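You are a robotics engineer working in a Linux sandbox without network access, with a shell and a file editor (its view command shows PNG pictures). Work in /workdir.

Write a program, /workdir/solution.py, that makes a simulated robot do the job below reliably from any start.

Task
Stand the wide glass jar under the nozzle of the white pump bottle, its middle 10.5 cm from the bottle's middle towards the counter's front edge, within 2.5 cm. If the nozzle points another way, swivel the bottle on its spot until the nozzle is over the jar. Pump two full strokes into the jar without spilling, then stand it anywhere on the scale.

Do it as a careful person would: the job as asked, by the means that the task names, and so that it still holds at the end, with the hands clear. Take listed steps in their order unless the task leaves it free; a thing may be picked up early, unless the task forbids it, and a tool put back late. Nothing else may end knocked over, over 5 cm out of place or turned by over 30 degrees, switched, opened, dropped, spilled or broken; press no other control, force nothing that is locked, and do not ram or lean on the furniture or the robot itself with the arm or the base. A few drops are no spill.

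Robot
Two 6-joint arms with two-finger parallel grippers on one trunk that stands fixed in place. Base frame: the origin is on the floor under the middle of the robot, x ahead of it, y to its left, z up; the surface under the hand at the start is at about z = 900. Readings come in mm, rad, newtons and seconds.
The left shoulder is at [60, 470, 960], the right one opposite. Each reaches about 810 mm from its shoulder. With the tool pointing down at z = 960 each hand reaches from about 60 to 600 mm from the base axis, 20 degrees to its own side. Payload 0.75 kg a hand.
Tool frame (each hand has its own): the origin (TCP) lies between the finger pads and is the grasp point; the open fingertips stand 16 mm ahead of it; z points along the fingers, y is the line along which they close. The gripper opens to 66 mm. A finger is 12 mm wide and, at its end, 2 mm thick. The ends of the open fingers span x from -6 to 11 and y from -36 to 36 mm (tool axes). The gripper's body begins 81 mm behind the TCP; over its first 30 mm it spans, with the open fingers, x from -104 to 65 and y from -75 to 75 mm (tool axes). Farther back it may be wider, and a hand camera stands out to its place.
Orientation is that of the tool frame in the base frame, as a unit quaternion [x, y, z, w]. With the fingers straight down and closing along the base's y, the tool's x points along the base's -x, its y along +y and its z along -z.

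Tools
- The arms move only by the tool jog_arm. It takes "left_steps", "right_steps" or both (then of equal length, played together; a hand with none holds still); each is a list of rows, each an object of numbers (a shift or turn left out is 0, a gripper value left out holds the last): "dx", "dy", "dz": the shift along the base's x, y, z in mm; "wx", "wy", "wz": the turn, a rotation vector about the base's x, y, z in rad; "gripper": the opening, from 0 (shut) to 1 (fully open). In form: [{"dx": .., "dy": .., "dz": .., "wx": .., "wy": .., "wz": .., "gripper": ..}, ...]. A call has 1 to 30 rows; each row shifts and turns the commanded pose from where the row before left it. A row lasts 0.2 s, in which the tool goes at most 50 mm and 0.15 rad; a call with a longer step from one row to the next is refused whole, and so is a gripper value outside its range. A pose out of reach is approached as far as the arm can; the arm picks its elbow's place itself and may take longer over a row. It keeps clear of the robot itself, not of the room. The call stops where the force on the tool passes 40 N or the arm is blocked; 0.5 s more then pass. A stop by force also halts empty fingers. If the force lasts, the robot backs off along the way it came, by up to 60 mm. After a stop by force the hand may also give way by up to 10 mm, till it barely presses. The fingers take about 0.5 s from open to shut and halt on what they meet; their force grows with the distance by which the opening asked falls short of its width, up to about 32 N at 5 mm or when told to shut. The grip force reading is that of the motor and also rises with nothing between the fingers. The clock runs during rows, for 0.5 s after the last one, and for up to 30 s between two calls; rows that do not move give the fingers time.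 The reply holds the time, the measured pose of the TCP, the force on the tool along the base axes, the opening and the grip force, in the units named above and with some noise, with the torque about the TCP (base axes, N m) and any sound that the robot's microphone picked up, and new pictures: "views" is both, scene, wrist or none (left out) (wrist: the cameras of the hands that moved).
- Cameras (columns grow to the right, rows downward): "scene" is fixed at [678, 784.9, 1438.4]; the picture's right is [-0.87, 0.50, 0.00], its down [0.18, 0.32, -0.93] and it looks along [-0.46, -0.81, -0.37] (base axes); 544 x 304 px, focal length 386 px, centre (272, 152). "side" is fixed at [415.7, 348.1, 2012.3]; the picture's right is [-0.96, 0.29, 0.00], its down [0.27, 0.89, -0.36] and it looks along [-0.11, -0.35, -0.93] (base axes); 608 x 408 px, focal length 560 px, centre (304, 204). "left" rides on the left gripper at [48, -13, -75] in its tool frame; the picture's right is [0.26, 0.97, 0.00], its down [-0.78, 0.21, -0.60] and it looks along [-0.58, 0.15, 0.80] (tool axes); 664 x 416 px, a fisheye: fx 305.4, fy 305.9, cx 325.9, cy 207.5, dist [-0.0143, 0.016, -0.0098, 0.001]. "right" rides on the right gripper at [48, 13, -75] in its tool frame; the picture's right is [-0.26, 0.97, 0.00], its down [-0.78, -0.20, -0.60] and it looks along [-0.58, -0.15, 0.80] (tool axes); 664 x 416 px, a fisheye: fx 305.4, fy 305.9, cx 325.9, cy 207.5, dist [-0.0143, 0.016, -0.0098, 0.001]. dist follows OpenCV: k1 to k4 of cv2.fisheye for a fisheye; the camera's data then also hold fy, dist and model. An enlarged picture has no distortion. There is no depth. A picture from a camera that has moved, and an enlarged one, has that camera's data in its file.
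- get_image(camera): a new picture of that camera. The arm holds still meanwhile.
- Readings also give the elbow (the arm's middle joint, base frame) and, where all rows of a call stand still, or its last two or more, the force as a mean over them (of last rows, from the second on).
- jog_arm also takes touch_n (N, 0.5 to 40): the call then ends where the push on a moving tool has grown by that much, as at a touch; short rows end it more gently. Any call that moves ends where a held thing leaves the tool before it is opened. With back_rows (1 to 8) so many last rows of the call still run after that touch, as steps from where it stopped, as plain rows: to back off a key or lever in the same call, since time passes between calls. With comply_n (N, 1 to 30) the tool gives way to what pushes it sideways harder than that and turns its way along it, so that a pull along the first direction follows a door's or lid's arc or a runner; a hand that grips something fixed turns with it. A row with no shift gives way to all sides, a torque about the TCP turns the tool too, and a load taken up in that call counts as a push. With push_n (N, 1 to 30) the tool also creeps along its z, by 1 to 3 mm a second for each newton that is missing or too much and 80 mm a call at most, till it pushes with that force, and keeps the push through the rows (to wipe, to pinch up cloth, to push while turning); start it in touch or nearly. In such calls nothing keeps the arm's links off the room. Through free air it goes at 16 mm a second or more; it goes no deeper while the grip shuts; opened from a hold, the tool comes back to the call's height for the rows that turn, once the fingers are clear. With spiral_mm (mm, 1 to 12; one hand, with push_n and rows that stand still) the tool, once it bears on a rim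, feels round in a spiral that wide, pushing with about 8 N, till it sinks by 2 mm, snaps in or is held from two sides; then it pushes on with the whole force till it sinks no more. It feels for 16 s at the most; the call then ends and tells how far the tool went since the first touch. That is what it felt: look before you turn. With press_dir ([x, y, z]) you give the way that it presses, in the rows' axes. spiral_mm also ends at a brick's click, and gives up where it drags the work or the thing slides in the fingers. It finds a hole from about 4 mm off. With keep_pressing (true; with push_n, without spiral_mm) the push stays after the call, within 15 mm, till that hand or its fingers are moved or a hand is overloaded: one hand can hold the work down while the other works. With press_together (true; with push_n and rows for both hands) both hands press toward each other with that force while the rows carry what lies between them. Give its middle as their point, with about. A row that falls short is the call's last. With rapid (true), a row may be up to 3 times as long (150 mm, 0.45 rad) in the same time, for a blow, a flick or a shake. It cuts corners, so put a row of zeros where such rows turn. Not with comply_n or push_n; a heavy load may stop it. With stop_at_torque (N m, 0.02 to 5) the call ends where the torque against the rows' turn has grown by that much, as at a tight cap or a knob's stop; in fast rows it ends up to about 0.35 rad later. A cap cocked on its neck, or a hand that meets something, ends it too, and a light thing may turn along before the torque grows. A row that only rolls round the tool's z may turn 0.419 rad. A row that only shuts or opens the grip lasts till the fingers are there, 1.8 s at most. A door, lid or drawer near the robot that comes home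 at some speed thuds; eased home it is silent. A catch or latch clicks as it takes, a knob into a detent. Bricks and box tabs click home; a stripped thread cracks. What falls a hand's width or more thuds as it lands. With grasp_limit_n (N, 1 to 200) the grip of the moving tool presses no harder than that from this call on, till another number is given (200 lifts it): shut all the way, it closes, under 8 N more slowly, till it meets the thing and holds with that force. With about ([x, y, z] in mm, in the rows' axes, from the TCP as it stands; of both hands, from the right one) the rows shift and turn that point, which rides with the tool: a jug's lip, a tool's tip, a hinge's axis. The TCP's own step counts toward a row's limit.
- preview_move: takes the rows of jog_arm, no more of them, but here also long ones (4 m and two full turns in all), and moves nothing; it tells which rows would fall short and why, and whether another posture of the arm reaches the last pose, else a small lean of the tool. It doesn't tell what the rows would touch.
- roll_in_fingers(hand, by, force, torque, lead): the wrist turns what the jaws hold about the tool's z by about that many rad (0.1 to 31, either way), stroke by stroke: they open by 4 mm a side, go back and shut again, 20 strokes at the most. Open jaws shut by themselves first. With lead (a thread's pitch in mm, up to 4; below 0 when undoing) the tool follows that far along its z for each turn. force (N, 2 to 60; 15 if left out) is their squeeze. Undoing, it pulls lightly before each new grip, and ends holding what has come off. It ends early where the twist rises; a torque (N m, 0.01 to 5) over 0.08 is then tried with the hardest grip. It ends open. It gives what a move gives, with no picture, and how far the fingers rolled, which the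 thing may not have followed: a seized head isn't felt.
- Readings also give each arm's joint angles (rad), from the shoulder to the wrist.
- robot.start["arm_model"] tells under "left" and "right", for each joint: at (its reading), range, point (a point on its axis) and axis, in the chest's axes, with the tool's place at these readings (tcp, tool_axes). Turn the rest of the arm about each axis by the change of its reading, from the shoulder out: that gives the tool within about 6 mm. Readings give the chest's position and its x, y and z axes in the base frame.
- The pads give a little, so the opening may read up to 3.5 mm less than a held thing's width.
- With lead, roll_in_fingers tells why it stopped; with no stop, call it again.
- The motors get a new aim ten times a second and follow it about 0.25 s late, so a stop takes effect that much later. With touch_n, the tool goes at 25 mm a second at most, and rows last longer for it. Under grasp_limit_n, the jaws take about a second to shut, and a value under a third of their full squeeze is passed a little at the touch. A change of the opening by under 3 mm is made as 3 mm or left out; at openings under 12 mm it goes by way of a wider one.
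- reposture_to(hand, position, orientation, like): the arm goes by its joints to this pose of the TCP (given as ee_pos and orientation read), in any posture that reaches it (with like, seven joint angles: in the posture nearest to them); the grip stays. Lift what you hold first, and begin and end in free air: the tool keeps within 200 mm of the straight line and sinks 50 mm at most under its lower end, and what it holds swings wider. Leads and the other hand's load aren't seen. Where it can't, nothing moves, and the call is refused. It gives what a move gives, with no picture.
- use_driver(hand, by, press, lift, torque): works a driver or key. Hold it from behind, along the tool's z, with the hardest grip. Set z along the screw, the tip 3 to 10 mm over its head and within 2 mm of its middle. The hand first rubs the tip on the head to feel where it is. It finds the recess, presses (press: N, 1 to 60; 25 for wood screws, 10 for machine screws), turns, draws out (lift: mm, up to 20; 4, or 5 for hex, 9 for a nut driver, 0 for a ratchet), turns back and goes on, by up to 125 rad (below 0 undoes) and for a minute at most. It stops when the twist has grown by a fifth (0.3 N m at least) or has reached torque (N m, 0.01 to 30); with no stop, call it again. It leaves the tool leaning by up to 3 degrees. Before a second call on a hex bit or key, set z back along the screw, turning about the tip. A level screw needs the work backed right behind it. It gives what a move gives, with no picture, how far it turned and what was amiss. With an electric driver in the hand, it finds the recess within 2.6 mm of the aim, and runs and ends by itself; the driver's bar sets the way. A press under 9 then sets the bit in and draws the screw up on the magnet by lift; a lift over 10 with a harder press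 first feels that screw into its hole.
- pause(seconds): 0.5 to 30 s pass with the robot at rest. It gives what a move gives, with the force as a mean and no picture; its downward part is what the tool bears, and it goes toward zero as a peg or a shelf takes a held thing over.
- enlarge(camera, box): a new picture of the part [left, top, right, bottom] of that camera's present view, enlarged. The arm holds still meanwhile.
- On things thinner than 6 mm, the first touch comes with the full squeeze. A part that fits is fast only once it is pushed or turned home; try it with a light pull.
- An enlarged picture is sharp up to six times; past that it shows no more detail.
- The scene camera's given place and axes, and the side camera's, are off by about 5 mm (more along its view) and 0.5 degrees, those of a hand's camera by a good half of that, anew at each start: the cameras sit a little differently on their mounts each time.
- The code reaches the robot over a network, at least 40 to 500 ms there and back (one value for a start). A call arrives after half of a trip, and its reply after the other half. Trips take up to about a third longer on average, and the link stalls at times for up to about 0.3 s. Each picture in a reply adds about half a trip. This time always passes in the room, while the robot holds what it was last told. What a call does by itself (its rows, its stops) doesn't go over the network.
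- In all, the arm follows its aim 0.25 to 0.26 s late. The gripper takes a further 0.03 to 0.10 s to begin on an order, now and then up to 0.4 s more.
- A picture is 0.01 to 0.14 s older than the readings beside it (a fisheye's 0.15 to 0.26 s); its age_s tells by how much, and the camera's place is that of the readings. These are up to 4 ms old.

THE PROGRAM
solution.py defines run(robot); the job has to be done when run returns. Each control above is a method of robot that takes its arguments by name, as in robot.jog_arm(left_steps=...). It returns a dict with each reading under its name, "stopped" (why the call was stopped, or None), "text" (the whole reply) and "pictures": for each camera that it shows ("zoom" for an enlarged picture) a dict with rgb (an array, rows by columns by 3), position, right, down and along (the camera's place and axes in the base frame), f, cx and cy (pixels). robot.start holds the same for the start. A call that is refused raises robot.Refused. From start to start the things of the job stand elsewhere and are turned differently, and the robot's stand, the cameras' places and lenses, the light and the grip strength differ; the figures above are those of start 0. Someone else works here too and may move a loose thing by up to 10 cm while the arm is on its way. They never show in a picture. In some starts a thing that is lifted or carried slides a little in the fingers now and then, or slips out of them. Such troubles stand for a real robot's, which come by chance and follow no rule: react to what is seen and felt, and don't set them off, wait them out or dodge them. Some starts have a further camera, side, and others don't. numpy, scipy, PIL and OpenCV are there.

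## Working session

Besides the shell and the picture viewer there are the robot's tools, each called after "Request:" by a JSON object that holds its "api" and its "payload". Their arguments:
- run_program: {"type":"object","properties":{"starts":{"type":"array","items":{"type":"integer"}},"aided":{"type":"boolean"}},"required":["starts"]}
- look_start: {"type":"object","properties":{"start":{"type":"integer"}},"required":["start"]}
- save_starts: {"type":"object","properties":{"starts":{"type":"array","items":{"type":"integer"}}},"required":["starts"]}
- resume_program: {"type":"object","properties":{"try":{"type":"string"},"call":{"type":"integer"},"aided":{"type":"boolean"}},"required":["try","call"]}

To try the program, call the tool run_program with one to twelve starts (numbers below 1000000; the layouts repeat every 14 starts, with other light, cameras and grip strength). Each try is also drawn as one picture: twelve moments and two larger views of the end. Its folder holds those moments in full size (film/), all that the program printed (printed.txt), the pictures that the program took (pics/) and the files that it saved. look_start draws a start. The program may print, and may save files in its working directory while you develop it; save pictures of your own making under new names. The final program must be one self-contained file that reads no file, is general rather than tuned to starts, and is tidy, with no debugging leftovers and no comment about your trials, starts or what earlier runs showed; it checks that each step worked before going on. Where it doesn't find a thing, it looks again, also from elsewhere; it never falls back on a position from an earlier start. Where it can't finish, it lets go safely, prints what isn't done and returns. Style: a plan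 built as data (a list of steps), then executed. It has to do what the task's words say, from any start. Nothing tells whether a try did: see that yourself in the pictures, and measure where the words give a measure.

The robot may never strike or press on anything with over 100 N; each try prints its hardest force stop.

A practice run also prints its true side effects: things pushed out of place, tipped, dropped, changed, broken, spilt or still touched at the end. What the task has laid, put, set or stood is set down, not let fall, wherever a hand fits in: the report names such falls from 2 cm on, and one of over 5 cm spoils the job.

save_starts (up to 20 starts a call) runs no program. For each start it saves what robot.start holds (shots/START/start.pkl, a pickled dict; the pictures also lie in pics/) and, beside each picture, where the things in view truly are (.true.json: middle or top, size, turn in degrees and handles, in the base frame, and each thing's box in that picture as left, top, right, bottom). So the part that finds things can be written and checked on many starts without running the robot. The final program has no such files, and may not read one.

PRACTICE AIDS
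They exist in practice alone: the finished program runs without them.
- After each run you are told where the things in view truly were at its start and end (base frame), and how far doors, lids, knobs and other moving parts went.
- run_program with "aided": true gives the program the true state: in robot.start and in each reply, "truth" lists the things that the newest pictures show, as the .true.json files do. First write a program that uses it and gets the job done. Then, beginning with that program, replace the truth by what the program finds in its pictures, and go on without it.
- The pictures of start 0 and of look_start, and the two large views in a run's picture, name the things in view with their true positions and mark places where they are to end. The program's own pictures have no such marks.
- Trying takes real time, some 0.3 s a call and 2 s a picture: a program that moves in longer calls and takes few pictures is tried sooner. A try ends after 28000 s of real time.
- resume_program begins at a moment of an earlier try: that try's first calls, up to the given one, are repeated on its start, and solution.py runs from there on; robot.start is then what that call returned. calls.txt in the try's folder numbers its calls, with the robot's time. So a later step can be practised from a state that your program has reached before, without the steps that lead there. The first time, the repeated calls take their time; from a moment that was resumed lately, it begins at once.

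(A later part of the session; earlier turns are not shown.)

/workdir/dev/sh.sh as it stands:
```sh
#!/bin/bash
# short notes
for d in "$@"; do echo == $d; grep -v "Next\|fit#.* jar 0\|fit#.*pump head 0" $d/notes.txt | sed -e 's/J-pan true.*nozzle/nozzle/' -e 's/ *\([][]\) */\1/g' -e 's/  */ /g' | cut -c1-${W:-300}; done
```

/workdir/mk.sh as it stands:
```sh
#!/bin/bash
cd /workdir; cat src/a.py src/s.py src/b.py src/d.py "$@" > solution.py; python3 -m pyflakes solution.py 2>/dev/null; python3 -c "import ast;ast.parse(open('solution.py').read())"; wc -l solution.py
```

Request:
{"api": "run_program", "payload": {"starts": [39,37,46], "aided": true}}

```text
start 39: the program ran to its end; ended at 344 s after 247 calls; force stops 0; side effects: none; picture: runs/023_start39/film.png
truly, at the start (base frame, mm): rinsing jar middle [360.0, -103.0, 957.0], turned -90.0 degrees; supply counter top [540.0, 50.0, 900.0], turned -90.0 degrees; pouring medium pump middle [576.0, 31.0, 1114.0], slid to -0.0 (shut 0.0, open 20.0); kitchen scale pan top [418.0, 267.0, 918.0], turned -90.0 degrees; lid middle [459.0, 423.0, 1041.0], turned -67.0 degrees; lid middle [468.0, 518.0, 1041.0], turned -98.0 degrees; large paint bottle middle [459.0, 423.0, 974.0], turned -67.0 degrees; large paint bottle middle [468.0, 518.0, 974.0], turned -98.0 degrees; lid middle [490.0, 643.0, 1041.0], turned -94.0 degrees; large paint bottle middle [490.0, 643.0, 974.0], turned -94.0 degrees; kitchen scale middle [400.0, 267.0, 909.0], turned -90.0 degrees; kitchen scale tare button middle [314.0, 212.0, 919.0], slid to -0.0 (shut 0.0, open 2.0); painting rag middle [581.0, -511.0, 901.0], its own corners [[410.0, -369.0, 902.0], [439.0, -671.0, 902.0], [742.0, -647.0, 901.0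], [713.0, -346.0, 901.0]], 100% lying open; art brush middle [685.0, -269.0, 1026.0], turned -72.0 degrees
truly, at the end (base frame, mm): rinsing jar middle [408.0, 265.0, 975.0], turned -59.0 degrees; supply counter top [540.0, 50.0, 900.0], turned -90.0 degrees; pouring medium pump middle [570.0, 20.0, 1115.0], slid to -0.0 (shut 0.0, open 20.0); kitchen scale pan top [418.0, 267.0, 918.0], turned -90.0 degrees; lid middle [459.0, 423.0, 1041.0], turned -67.0 degrees; lid middle [468.0, 518.0, 1041.0], turned -98.0 degrees; kitchen scale tare button middle [314.0, 212.0, 919.0], slid to -0.0 (shut 0.0, open 2.0); large paint bottle middle [459.0, 423.0, 974.0], turned -67.0 degrees; kitchen scale middle [400.0, 267.0, 909.0], turned -90.0 degrees; large paint bottle middle [468.0, 518.0, 974.0], turned -98.0 degrees
truly, parts that move: pouring medium pump slides from 0 (shut) to 20 (open) mm: -0 at the start, -0 to 20 on the way, -0 at the end; kitchen scale tare button slides from 0 (shut) to 2 (open) mm: -0 at the start, -0 to -0 on the way, -0 at the end; top supply chest drawer slides from 0 (shut) to 475 (open) mm: 0 at the start, 0 to 0 on the way, 0 at the end
The job is done.

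start 37: the program ran to its end; ended at 362 s after 253 calls; force stops 0; side effects: none; picture: runs/023_start37/film.png
truly, at the start (base frame, mm): rinsing jar middle [387.0, -163.0, 957.0], turned -175.0 degrees; supply counter top [540.0, 0.0, 900.0], turned -90.0 degrees; pouring medium pump middle [558.0, 15.0, 1114.0], slid to -0.0 (shut 0.0, open 20.0); kitchen scale pan top [418.0, 207.0, 918.0], turned -90.0 degrees; lid middle [468.0, 458.0, 1041.0], turned -98.0 degrees; lid middle [459.0, 363.0, 1041.0], turned -67.0 degrees; lid middle [490.0, 584.0, 1041.0], turned -94.0 degrees; large paint bottle middle [468.0, 458.0, 974.0], turned -98.0 degrees; large paint bottle middle [459.0, 363.0, 974.0], turned -67.0 degrees; large paint bottle middle [490.0, 584.0, 974.0], turned -94.0 degrees; kitchen scale middle [400.0, 207.0, 909.0], turned -90.0 degrees; painting rag middle [581.0, -561.0, 901.0], its own corners [[410.0, -419.0, 902.0], [439.0, -721.0, 902.0], [742.0, -697.0, 901.0], [713.0, -396.0, 901.0]], 100% lying open; kitchen scale tare button middle [314.0, 152.0, 919.0], slid to -0.0 (shut 0.0, open 2.0); art brush middle [685.0, -319.0, 1026.0], turned -72.0 degrees; art brush middle [695.0, -312.0, 1026.0], turned -40.0 degrees
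truly, at the end (base frame, mm): rinsing jar middle [417.0, 213.0, 975.0], turned 179.0 degrees; supply counter top [540.0, 0.0, 900.0], turned -90.0 degrees; pouring medium pump middle [549.0, 10.0, 1115.0], slid to -0.0 (shut 0.0, open 20.0); kitchen scale pan top [418.0, 207.0, 918.0], turned -90.0 degrees; lid middle [459.0, 363.0, 1041.0], turned -67.0 degrees; lid middle [468.0, 458.0, 1041.0], turned -98.0 degrees; large paint bottle middle [459.0, 363.0, 974.0], turned -67.0 degrees; kitchen scale tare button middle [314.0, 152.0, 919.0], slid to -0.0 (shut 0.0, open 2.0); kitchen scale middle [400.0, 207.0, 909.0], turned -90.0 degrees; large paint bottle middle [468.0, 458.0, 974.0], turned -98.0 degrees; lid middle [490.0, 584.0, 1041.0], turned -94.0 degrees; pouring medium bottle middle [566.0, 10.0, 991.0], turned -89.0 degrees
truly, parts that move: pouring medium pump slides from 0 (shut) to 20 (open) mm: -0 at the start, -0 to 20 on the way, -0 at the end; kitchen scale tare button slides from 0 (shut) to 2 (open) mm: -0 at the start, -0 to -0 on the way, -0 at the end; top supply chest drawer slides from 0 (shut) to 475 (open) mm: 0 at the start, 0 to 0 on the way, 0 at the end
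The job is done.

start 46: the program ran to its end; ended at 394 s after 294 calls; force stops 0; side effects: none; picture: runs/023_start46/film.png
truly, at the start (base frame, mm): rinsing jar middle [325.0, -120.0, 957.0], turned -90.0 degrees; supply counter top [490.0, 50.0, 900.0], turned -90.0 degrees; pouring medium pump middle [535.0, 35.0, 1114.0], slid to -0.0 (shut 0.0, open 20.0); kitchen scale pan top [383.0, 250.0, 918.0], turned -90.0 degrees; lid middle [433.0, 501.0, 1041.0], turned -98.0 degrees; lid middle [424.0, 406.0, 1041.0], turned -67.0 degrees; large paint bottle middle [433.0, 501.0, 974.0], turned -98.0 degrees; large paint bottle middle [424.0, 406.0, 974.0], turned -67.0 degrees; lid middle [455.0, 626.0, 1041.0], turned -94.0 degrees; large paint bottle middle [455.0, 626.0, 974.0], turned -94.0 degrees; kitchen scale middle [365.0, 250.0, 909.0], turned -90.0 degrees; painting rag middle [531.0, -511.0, 901.0], its own corners [[360.0, -369.0, 902.0], [389.0, -671.0, 902.0], [692.0, -647.0, 901.0], [663.0, -346.0, 901.0]], 100% lying open; kitchen scale tare button middle [279.0, 195.0, 919.0], slid to -0.0 (shut 0.0, open 2.0); art brush middle [635.0, -269.0, 1026.0], turned -72.0 degrees; art brush middle [645.0, -262.0, 1026.0], turned -40.0 degrees; art brush middle [650.0, -245.0, 1026.0], turned 8.0 degrees
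truly, at the end (base frame, mm): rinsing jar middle [375.0, 251.0, 975.0], turned -90.0 degrees; supply counter top [490.0, 50.0, 900.0], turned -90.0 degrees; pouring medium pump middle [533.0, 34.0, 1115.0], slid to -0.0 (shut 0.0, open 20.0); kitchen scale pan top [383.0, 250.0, 918.0], turned -90.0 degrees; lid middle [424.0, 406.0, 1041.0], turned -67.0 degrees; lid middle [433.0, 501.0, 1041.0], turned -98.0 degrees; large paint bottle middle [424.0, 406.0, 974.0], turned -67.0 degrees; kitchen scale tare button middle [279.0, 195.0, 919.0], slid to -0.0 (shut 0.0, open 2.0); kitchen scale middle [365.0, 250.0, 909.0], turned -90.0 degrees; large paint bottle middle [433.0, 501.0, 974.0], turned -98.0 degrees; lid middle [455.0, 626.0, 1041.0], turned -94.0 degrees; art brush middle [635.0, -269.0, 1026.0], turned -72.0 degrees; art brush middle [643.0, -235.0, 1024.0], turned 5.0 degrees
truly, parts that move: pouring medium pump slides from 0 (shut) to 20 (open) mm: -0 at the start, -0 to 20 on the way, -0 at the end; kitchen scale tare button slides from 0 (shut) to 2 (open) mm: -0 at the start, -0 to -0 on the way, -0 at the end; top supply chest drawer slides from 0 (shut) to 475 (open) mm: 0 at the start, 0 to 0 on the way, 0 at the end
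The job is done.
```

```bash
cd /workdir; W=200 dev/sh.sh runs/023_* | grep -v "confirm\|down\|took" | sed -e 's/tilt 0//' -e 's/seen.*nozzle/nozzle/' -e 's/front.*//' -e 's/stroke \([0-9.]*\): \([a-z]*\) .* \([^ ]* [^ ]*\) q5/stroke \1 \2 \3 q5/' | cut -c1-130
```

```text
== runs/023_start37
 survey#7 jar[387. -163. 900.] bottle[575. 15.]J-B true[-188. -178.]nozzle 180/180 
 survey#29 jar[387. -163. 900.] bottle[567. 12.]J-B true[-180. -175.]nozzle 228/227 
 survey#51 jar[387. -163. 900.] bottle[564. 9.]J-B true[-177. -172.]nozzle 270/270 
NOW THE JOB
 survey#55 jar[387. -163. 900.] bottle[564. 9.]J-B true[-177. -172.]nozzle 270/270 
 survey#86 jar[461. 20. 900.] bottle[564. 9.]J-B true[-103. 11.]nozzle 270/270 
 survey#107 jar[461. 20. 900.] bottle[572. 18.]J-B true[-111. 2.]nozzle 228/227 
 survey#126 jar[461. 20. 900.] bottle[567. 10.]J-B true[-106. 10.]nozzle 201/202 
 survey#145 jar[461. 20. 900.] bottle[566. 10.]J-B true[-105. 10.]nozzle 183/180 
 stroke 20.5 left 20.4/20.0/32 20.5/20.0/37 q5 22 F[4
 stroke 20.5: left -12.5/-0.0/29 -12.1/-0.0/21 -7.6/-0.0/6 -7.2/-0.0/9 -2.6/-0.0/9 4.5/4.8/9 5.5/5.8/9 6.9/7.0/9 10.3/10.2/22 13.5
 survey#205 jar[461. 20. 900.] bottle[566. 10.]J-B true[-105. 10.]nozzle 180/180 
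That did not work: the left arm stopped in row 6 (left hand): the held thing left the tool; the commanded pose is now the measured
 survey#224 jar[396. 22. 900.] bottle[566. 10.]J-B true[-170. 12.]nozzle 180/180 
 survey#254 jar[417. 213. 918.] bottle[566. 10.]J-B true[-149. 203.]nozzle 183/180 
The job is done.
== runs/023_start39
 survey#7 jar[360. -103. 900.] bottle[593. 31.]J-B true[-233. -134.]nozzle 180/180 
 survey#28 jar[360. -103. 900.] bottle[595. 29.]J-B true[-235. -132.]nozzle 231/234 
 survey#54 jar[360. -103. 900.] bottle[598. 29.]J-B true[-238. -132.]nozzle 282/283 
NOW THE JOB
 survey#58 jar[360. -103. 900.] bottle[598. 29.]J-B true[-238. -132.]nozzle 282/283 
 survey#89 jar[494. 28. 900.] bottle[598. 29.]J-B true[-104. -1.]nozzle 282/283 
 survey#112 jar[494. 28. 900.] bottle[592. 26.]J-B true[-98. 2.]nozzle 249/249 
 survey#133 jar[494. 28. 900.] bottle[588. 23.]J-B true[-94. 5.]nozzle 210/211 
 survey#153 jar[494. 28. 900.] bottle[587. 23.]J-B true[-93. 5.]nozzle 186/187 
 stroke 20.0: left -15.9/-0.0/18 -16.6/-0.0/6 -12.2/-0.0/2 -6.4/-0.0/4 0.3/1.7/9 5.1/6.0/9 5.9/6.9/7 8.1/9.2/15 10.5/11.5/16 11.8/
 stroke 20.4: left -9.9/-0.0/29 -9.6/-0.0/14 -8.3/-0.0/16 -4.6/-0.0/20 0.6/1.9/16 0.8/2.3/8 3.0/4.2/12 6.2/7.2/9 11.0/11.8/20 11.4
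 survey#218 jar[494. 28. 900.] bottle[587. 23.]J-B true[-93. 5.]nozzle 189/190 
 survey#248 jar[408. 265. 918.] bottle[587. 23.]J-B true[-179. 242.]nozzle 189/190 
The job is done.
== runs/023_start46
 survey#7 jar[325. -120. 900.] bottle[552. 35.]J-B true[-227. -155.]nozzle 183/180 
 survey#28 jar[325. -120. 900.] bottle[555. 32.]J-B true[-230. -152.]nozzle 132/130 
 survey#49 jar[325. -120. 900.] bottle[557. 31.]J-B true[-232. -151.]nozzle 81/83 
NOW THE JOB
 survey#53 jar[325. -120. 900.] bottle[557. 31.]J-B true[-232. -151.]nozzle 81/83 
 fit#58 jar None
 fit#59 jar None
 fit#60 jar None
That did not work: the jar is not where it was.
 survey#69 jar[325. -214. 900.] bottle[557. 31.]J-B true[-232. -245.]nozzle 81/83 
 survey#101 jar[459. 31. 900.] bottle[557. 31.]J-B true[-98. 0.]nozzle 81/83 
 survey#124 jar[459. 31. 900.] bottle[549. 36.]J-B true[-90. -5.]nozzle 132/130 
 survey#147 jar[459. 31. 900.] bottle[548. 34.]J-B true[-89. -3.]nozzle 183/180 
 survey#177 jar[462. 22. 900.] bottle[550. 34.]J-B true[-88. -12.]nozzle 183/180 
 survey#204 jar[437. 32. 900.] bottle[550. 34.]J-B true[-113. -2.]nozzle 183/180 
 stroke 21.4: left -24.0/-0.0/27 -17.9/-0.0/25 -17.0/-0.0/17 -15.8/-0.0/5 -9.9/-0.0/8 0.3/-0.0/10 3.9/2.9/13 7.0/5.9/10 10.5/9.3/1
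 stroke 21.2 left 21.2/20.0/31 21.2/20.0/30 q5 23 F[-1.4 0.4 30.]bottle[551.
 survey#264 jar[437. 32. 900.] bottle[550. 34.]J-B true[-113. -2.]nozzle 183/180 
 survey#295 jar[375. 251. 918.] bottle[550. 34.]J-B true[-175. 217.]nozzle 183/180 
The job is done.
```

```bash
cd /workdir && ./mk.sh && wc -l solution.py && sed -n 1,330p solution.py
```

```text
856 solution.py
856 solution.py
"""Stand the jar under the pump's nozzle, pump two strokes into it and stand it on the scale.

Lengths are in mm and angles in rad, in the base frame. A pose is [x, y, z, lean about x, lean about y, yaw].
"""
from collections import namedtuple
from itertools import product

import cv2
import numpy as np
from scipy import ndimage, optimize
from scipy.spatial.transform import Rotation

UP = np.array([0.0, 0.0, 1.0])
FLAT = np.array([1.0, 1.0, 0.0])
DEGREE = np.pi / 180

COUNTER_Z = 900.0
JAR_RADIUS, JAR_HEIGHT, RIM_RADIUS = 42.0, 115.0, 36.5
BOTTLE_RADIUS, COLLAR_HEIGHT, HEAD_HEIGHT = 47.0, 183.0, 226.0
SPOUT_LENGTH, SPOUT_HEIGHT, STROKE = 95.0, 216.0, 20.0
SCALE_HALF, SCALE_HEIGHT, PAN_OFFSET = np.array([110.0, 85.0]), 18.0, 18.0
JAR_PROFILE = [(0, 1), (41.5, 1), (42, 91), (38, 102), (38, 115), (35.5, 115), (35.5, 102)]
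PUMP_PROFILE = [(41, 146), (16, 170), (16, 183), (5, 183), (5, 210), (15.5, 210), (15.5, 221), (12, 226), (0, 226)]
BOTTLE_PROFILE = [(BOTTLE_RADIUS, 20), (BOTTLE_RADIUS, 132)] + PUMP_PROFILE
SCALE_CORNERS = [(110, -73), (110, 73), (98, 85), (-98, 85), (-110, 73), (-110, -73), (-98, -85), (98, -85), (110, -73)]


class Trouble(Exception):
    """A step did not go as it should."""


def unit(v):
    return v / (np.linalg.norm(v, axis=-1, keepdims=True) + 1e-9)


def level(heading):
    return np.array([np.cos(heading), np.sin(heading), 0.0])


def bearing(v):
    return np.arctan2(v[1], v[0])


def apart(a, b):
    """Distance as seen from above."""
    return np.linalg.norm(a[..., :2] - b[..., :2], axis=-1)


def wrap(angle):
    return (angle + np.pi) % (2 * np.pi) - np.pi


def turned(rotvec):
    return Rotation.from_rotvec(rotvec).as_matrix()


def lattice(xs, ys, zs, yaws=0.0):
    """All upright poses with these coordinates, indexed by x, y, z and yaw."""
    return np.stack(np.meshgrid(xs, ys, zs, 0.0, 0.0, yaws, indexing="ij"), -1)[:, :, :, 0, 0]


# ---------------------------------------------------------------- outlines in pictures

LIGHT, WARMTH, GREEN, SEEN = range(4)


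class View:
    """A picture as colour cues that can be read off at points in the room."""

    def __init__(self, camera, picture, hidden=()):
        self.camera, self.picture = camera, picture
        self.eye = np.array(picture["position"], float)
        self.axes = np.column_stack([picture[k] for k in ("right", "down", "along")])
        self.on_hand = bool(hidden)
        self.fisheye = picture.get("model") == "fisheye"
        r, g, b = np.moveaxis(np.log(picture["rgb"].astype(np.float32) + 8), 2, 0)
        seen = np.ones(g.shape, np.float32)
        if self.fisheye:
            rows, cols = np.indices(g.shape)
            seen[np.hypot(cols - picture["cx"], rows - picture["cy"]) > 1.06 * picture["f"]] = 0
        for solid in hidden:
            cv2.fillConvexPoly(seen, cv2.convexHull(self.pixels(solid).astype(np.int32)), 0)
        light = (r + g + b) / 3
        light -= np.percentile(light[seen > 0], 80)
        self.cues = np.dstack([light, r - b, 1.5 * g - r - 0.5 * b, seen]).astype(np.float32)
        self.blurred = {}

    def pixels(self, points):
        p = self.picture
        x, y, z = np.moveaxis(((points - self.eye) @ self.axes).astype(np.float32), -1, 0)
        if self.fisheye:
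            off = np.hypot(x, y) + 1e-6
            angle = np.minimum(np.arctan2(off, z), 1.5)
            gain = angle * np.polyval([*p["dist"][::-1], 1], angle ** 2) / off
        else:
            gain = 1 / np.maximum(z, 1)
        cols, rows = p["cx"] + p["f"] * gain * x, p["cy"] + p.get("fy", p["f"]) * gain * y
        return np.stack([cols - 0.5, rows - 0.5], -1).astype(np.float32)

    def pixel_size(self, point):
        return np.linalg.norm(point - self.eye) / self.picture["f"]

    def sample(self, points, blur):
        blur = round(max(0.6, blur), 1)
        if blur not in self.blurred:
            self.blurred[blur] = cv2.GaussianBlur(self.cues, (0, 0), blur)
        return cv2.remap(self.blurred[blur], self.pixels(points), None, cv2.INTER_LINEAR)


class Turned:
    """Outline of a solid of revolution with a profile of (radius, height) corners."""

    def __init__(self, profile, spacing):
        corners = np.array(profile, float)
        along = np.diff(corners, axis=0)
        lengths = np.linalg.norm(along, axis=1)
        normals = unit(along[:, ::-1] * [1, -1])
        flanks, rings = [], []
        for start, step, length, normal in zip(corners, along, lengths, normals):
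            n = int(np.ceil(length / spacing))
            if normal[0] > 0.1:
                flanks += [[*(start + step * (i + 0.5) / n), *normal, length / n, side] for i in range(n) for side in (-1, 1)]
        for corner, before, after in zip(corners[1:], normals, normals[1:]):
            n = int(np.ceil(2 * np.pi * corner[0] / spacing))
            if before[0] * after[1] > before[1] * after[0]:
                rings += [[*corner, *before, *after, 2 * np.pi * corner[0] / n, 2 * np.pi * i / n] for i in range(n)]
        self.flanks, self.rings = np.array(flanks).T, np.array(rings).T

    def outline(self, eyes):
        """Points, outward normals and apparent lengths, for eyes (n, 3) in the solid's own frame."""
        far, high = np.hypot(eyes[:, :1], eyes[:, 1:2]) + 1e-6, eyes[:, 2:]
        r, z, nr, nz, length, side = self.flanks
        cos = (nr * r + nz * (z - high)) / (nr * far)
        flank = r, z, nr, nz, side * np.arccos(np.clip(cos, -1, 1)), -nz, 0, nr, length * (abs(cos) < 1)
        r, z, nr, nz, mr, mz, length, turn = self.rings
        out, up = far * np.cos(turn) - r, high - z
        a, b = nr * out + nz * up, mr * out + mz * up
        ring = r, z, abs(b) * nr + abs(a) * mr, abs(b) * nz + abs(a) * mz, turn, 0, 1, 0, length * (a * b < 0)
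        both = [np.hstack(pair) for pair in zip(np.broadcast_arrays(*flank), np.broadcast_arrays(*ring))]
        r, z, nr, nz, turn, tr, tt, tz, length = (v[:, both[-1].any(axis=0)] for v in both)
        turn = turn + np.arctan2(eyes[:, 1:2], eyes[:, :1])
        c, s = np.cos(turn), np.sin(turn)
        points = np.stack([r * c, r * s, z], -1)
        across = np.cross(np.stack([tr * c - tt * s, tr * s + tt * c, tz], -1), unit(points - eyes[:, None]))
        outward = np.sign(np.sum(across * np.stack([nr * c, nr * s, nz], -1), -1, keepdims=True))
        return points, outward * unit(across), length * np.linalg.norm(across, axis=-1)


class Slab:
    """Outline of a flat thing whose corners run anticlockwise."""

    def __init__(self, corners, thickness, spacing):
        corners = np.array([(x, y, 0.0) for x, y in corners])
        points, tangents = [], []
        for start, step in zip(corners, np.diff(corners, axis=0)):
            n = int(np.ceil(np.linalg.norm(step) / spacing))
            points += [start + step * (i + 0.5) / n for i in range(n)]
            tangents += [step / n] * n
        self.points, self.tangents, self.thickness = np.array(points), np.array(tangents), thickness

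    def outline(self, eyes):
        averted = np.cross(self.tangents, eyes[:, None] - self.points)[..., 2:] > 0
        points = self.points + averted * self.thickness * UP
        across = np.cross(self.tangents, unit(eyes[:, None] - points))
        return points, unit(across), np.linalg.norm(across, axis=-1)


class Rod:
    """Outline of a thin round bar."""

    def __init__(self, start, end, radius, count):
        self.points = np.tile(np.linspace(start, end, count), (2, 1))
        self.tangents = np.repeat([np.subtract(end, start), np.subtract(start, end)], count, axis=0)
        self.radius = radius

    def outline(self, eyes):
        normals = unit(np.cross(self.tangents, eyes[:, None] - self.points))
        return self.points + self.radius * normals, normals, np.ones(normals.shape[:2])


def tinted_glass(inside, outside):
    step = inside - outside
    glassy = (abs(step[..., LIGHT] + 0.2) < 0.55) & (abs(step[..., WARMTH]) < 0.4) & (inside[..., LIGHT] > -1.4)
    return glassy * (0.55 * np.tanh(step[..., GREEN] / 0.03) - 0.45 * np.tanh(step[..., LIGHT] / 0.12))


def white_body(inside, outside):
    step = inside - outside
    white = np.clip((0.6 - inside[..., WARMTH]) / 0.2, 0, 1) * (inside[..., LIGHT] > -1.0)
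    return white * np.tanh(np.hypot(np.minimum(step[..., WARMTH], 0) / 0.35, step[..., LIGHT] / 0.4)) - 0.3 * (1 - white)


def white_line(inside, outside):
    step = inside - outside
    white = (inside[..., WARMTH] < 0.55) & (inside[..., LIGHT] > -0.7)
    return white * np.tanh(np.maximum(-step[..., WARMTH] / 0.3, 0) + np.maximum(step[..., LIGHT] / 0.25, 0))


def pale_edge(inside, outside):
    step = inside - outside
    return (inside[..., LIGHT] > -1.2) * np.tanh(np.hypot(step[..., WARMTH] / 0.2, step[..., LIGHT] / 0.15))


def grey_on_wood(inside, outside):
    return np.where(inside[..., WARMTH] < 0.5, np.tanh((outside - inside)[..., WARMTH] / 0.3), -0.5)


def wood_on_grey(inside, outside):
    return grey_on_wood(outside, inside)


class Model:
    """A shape, the evidence for it across its outline, the height it leans about and the score that counts as seen."""

    def __init__(self, name, shape, evidence, pivot, enough):
        self.name, self.shape, self.evidence, self.pivot, self.enough = name, shape, evidence, pivot * UP, enough

    def outline(self, view, poses):
        axes = turned(poses[:, 3:] * FLAT) @ turned(poses[:, 3:] * UP)
        feet = poses[:, :3] + self.pivot - axes @ self.pivot
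        points, normals, weights = self.shape.outline(np.einsum("ni,nij->nj", view.eye - feet, axes))
        return feet[:, None] + points @ axes.transpose(0, 2, 1), normals @ axes.transpose(0, 2, 1), weights

    def score(self, view, poses, slack):
        """The mean evidence along the outline at each pose, read slack mm to either side of it."""
        flat = poses.reshape(-1, 6)
        scores = []
        for part in np.array_split(flat, len(flat) // 1500 + 1):
            points, normals, weights = self.outline(view, part)
            pixel = view.pixel_size(part[:, :3].mean(0) + self.pivot)
            reach = max(slack, 1.3 * pixel)
            inside, outside = (view.sample(points + side * reach * normals, 0.5 * reach / pixel) for side in (-1, 1))
            seen = weights * (np.minimum(inside[..., SEEN], outside[..., SEEN]) > 0.9)
            scores.append(np.sum(seen * self.evidence(inside, outside), 1) / (0.65 * seen.sum(1) + 0.35 * weights.sum(1) + 1e-6))
        return np.concatenate(scores).reshape(poses.shape[:-1])


JAR = Model("jar", Turned(JAR_PROFILE, 9), tinted_glass, JAR_HEIGHT, 0.33)
JAR_NEARBY = Model("jar", JAR.shape, tinted_glass, JAR_HEIGHT, 0.3)
BOTTLE = Model("bottle", Turned(BOTTLE_PROFILE, 9), white_body, 113, 0.42)
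SPOUT = Model("nozzle", Rod((22, 0, SPOUT_HEIGHT), (93, 0, SPOUT_HEIGHT), 3.7, 16), white_line, 113, 0.6)
PUMP = Model("pump head", Turned([(44, 138)] + PUMP_PROFILE, 4), pale_edge, SPOUT_HEIGHT, 0.33)
SCALE = Model("scale", Slab(SCALE_CORNERS, SCALE_HEIGHT, 15), grey_on_wood, SCALE_HEIGHT / 2, 0.38)
EDGE = Model("counter's front edge", Slab([(0, -400), (0, 400)], 0, 12), wood_on_grey, 0, 0.25)


def refine(merit, guess, spread, slacks, count):
    """Cross-entropy search for the best merit(candidates, slack) while the slack shrinks."""
    noise = np.random.default_rng(0)
    best, free = np.array(guess, float), np.flatnonzero(spread)
    cov = np.diag(np.array(spread, float)[free] ** 2)
    for slack in slacks:
        candidates = np.tile(best, (count, 1))
        candidates[1:, free] += noise.multivariate_normal(np.zeros(len(free)), cov, count - 1)
        elite = candidates[np.argsort(-merit(candidates, slack))[:count // 10]]
        best = elite[:count // 25].mean(0)
        off = (elite - best)[:, free]
        cov = 0.25 * cov + 0.9 * off.T @ off / len(off)
    return best


def fit(model, view, candidates, expected, doubt):
    """The pose that fits best near the candidates, or None where the view doesn't show the thing there.

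    doubt tells how far each part of the pose may stray from the expected one; 0 keeps that part fixed.
    """
    doubt = np.array(doubt, float)

    def merit(poses, slack):
        return model.score(view, poses, slack) - 0.006 * np.sum(((poses - expected) / np.where(doubt, doubt, np.inf)) ** 2, -1)

    spread = np.minimum(doubt, [4, 4, 4, 0.08, 0.08, 0.08])
    slacks = [4, 3, 3, 2, 2, 1.5, 1.5, 1, 1, 1, 1] if view.on_hand else [4, 3, 2, 2, 1]
    candidates, poses = candidates.reshape(-1, 6), []
    candidates = candidates[np.argsort(-merit(candidates, 3.5))]
    while len(candidates) and len(poses) < 5:
        poses.append(refine(merit, candidates[0], spread, slacks, 150))
        candidates = candidates[np.linalg.norm(candidates - candidates[0], axis=1) > 6]
    pose = poses[np.argmax(merit(np.array(poses), 1))]
    return pose if model.score(view, pose, 1) >= model.enough else None


# ---------------------------------------------------------------- where the things are

LEANING_RISE = 7.0


def counter(step, yaws=0.0):
    return lattice(np.arange(230, 720, step), np.arange(-420, 421, step), COUNTER_Z, yaws)


def sight(model, views, poses):
    """Finds where in the lattice of poses all views together show the thing best; gives its pose in each view."""
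    step = apart(poses[0, 0, 0, 0], poses[1, 0, 0, 0])
    scores = [model.score(view, poses, step / 2) for view in views]
    margins = [int((55 if view.on_hand else 32) / step) for view in views]
    total = sum(ndimage.maximum_filter(score, (2 * m + 1, 2 * m + 1, 1, 1)).clip(0) ** 2 for score, m in zip(scores, margins))
    x, y, layer, yaw = np.unravel_index(np.argmax(total), total.shape)
    fits = {}
    for view, score, m in zip(views, scores, margins):
        near = np.s_[max(x - m, 0):x + m + 1, max(y - m, 0):y + m + 1, layer, yaw]
        guess = poses[near].reshape(-1, 6)[np.argmax(score[near])]
        askew = [15, 3 * DEGREE, 3 * DEGREE] if view.on_hand else [0, 0, 0]
        fits[view] = fit(model, view, guess, guess, [40, 40, *askew, np.ptp(poses[..., 5])])
    fits = {view: pose for view, pose in fits.items() if pose is not None}
    if len(fits) < 2:
        raise Trouble(f"the {model.name} is not to be seen")
    return fits


def reconcile(views, sightings):
    """The places of several things, from their poses in views that each sit a little off as a whole."""
    rows = []
    for thing, fits in enumerate(sightings):
        for view, pose in fits.items():
            ray = unit(pose[:3] - view.eye)
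            along = unit(ray[:2])
            across_doubt, along_doubt = view.pixel_size(pose[:3]) * np.array([3, 8] if view.on_hand else [1, 1]) / [1, -ray[2]]
            weights = np.array([along[::-1] * [-1, 1] / across_doubt, along / along_doubt])
            rows.append((thing, len(sightings) + views.index(view), weights, pose[:2]))

    def misfit(unknowns):
        found = unknowns.reshape(-1, 2)
        return np.ravel([[w @ (found[thing] + found[view] - seen), w @ found[view] / 5] for thing, view, w, seen in rows])

    guess = [np.median(list(fits.values()), axis=0)[:2] for fits in sightings] + [np.zeros(2)] * len(views)
    return optimize.least_squares(misfit, np.ravel(guess), loss="soft_l1").x.reshape(-1, 2)[:len(sightings)]


def best_yaw(model, yaws, curves):
```

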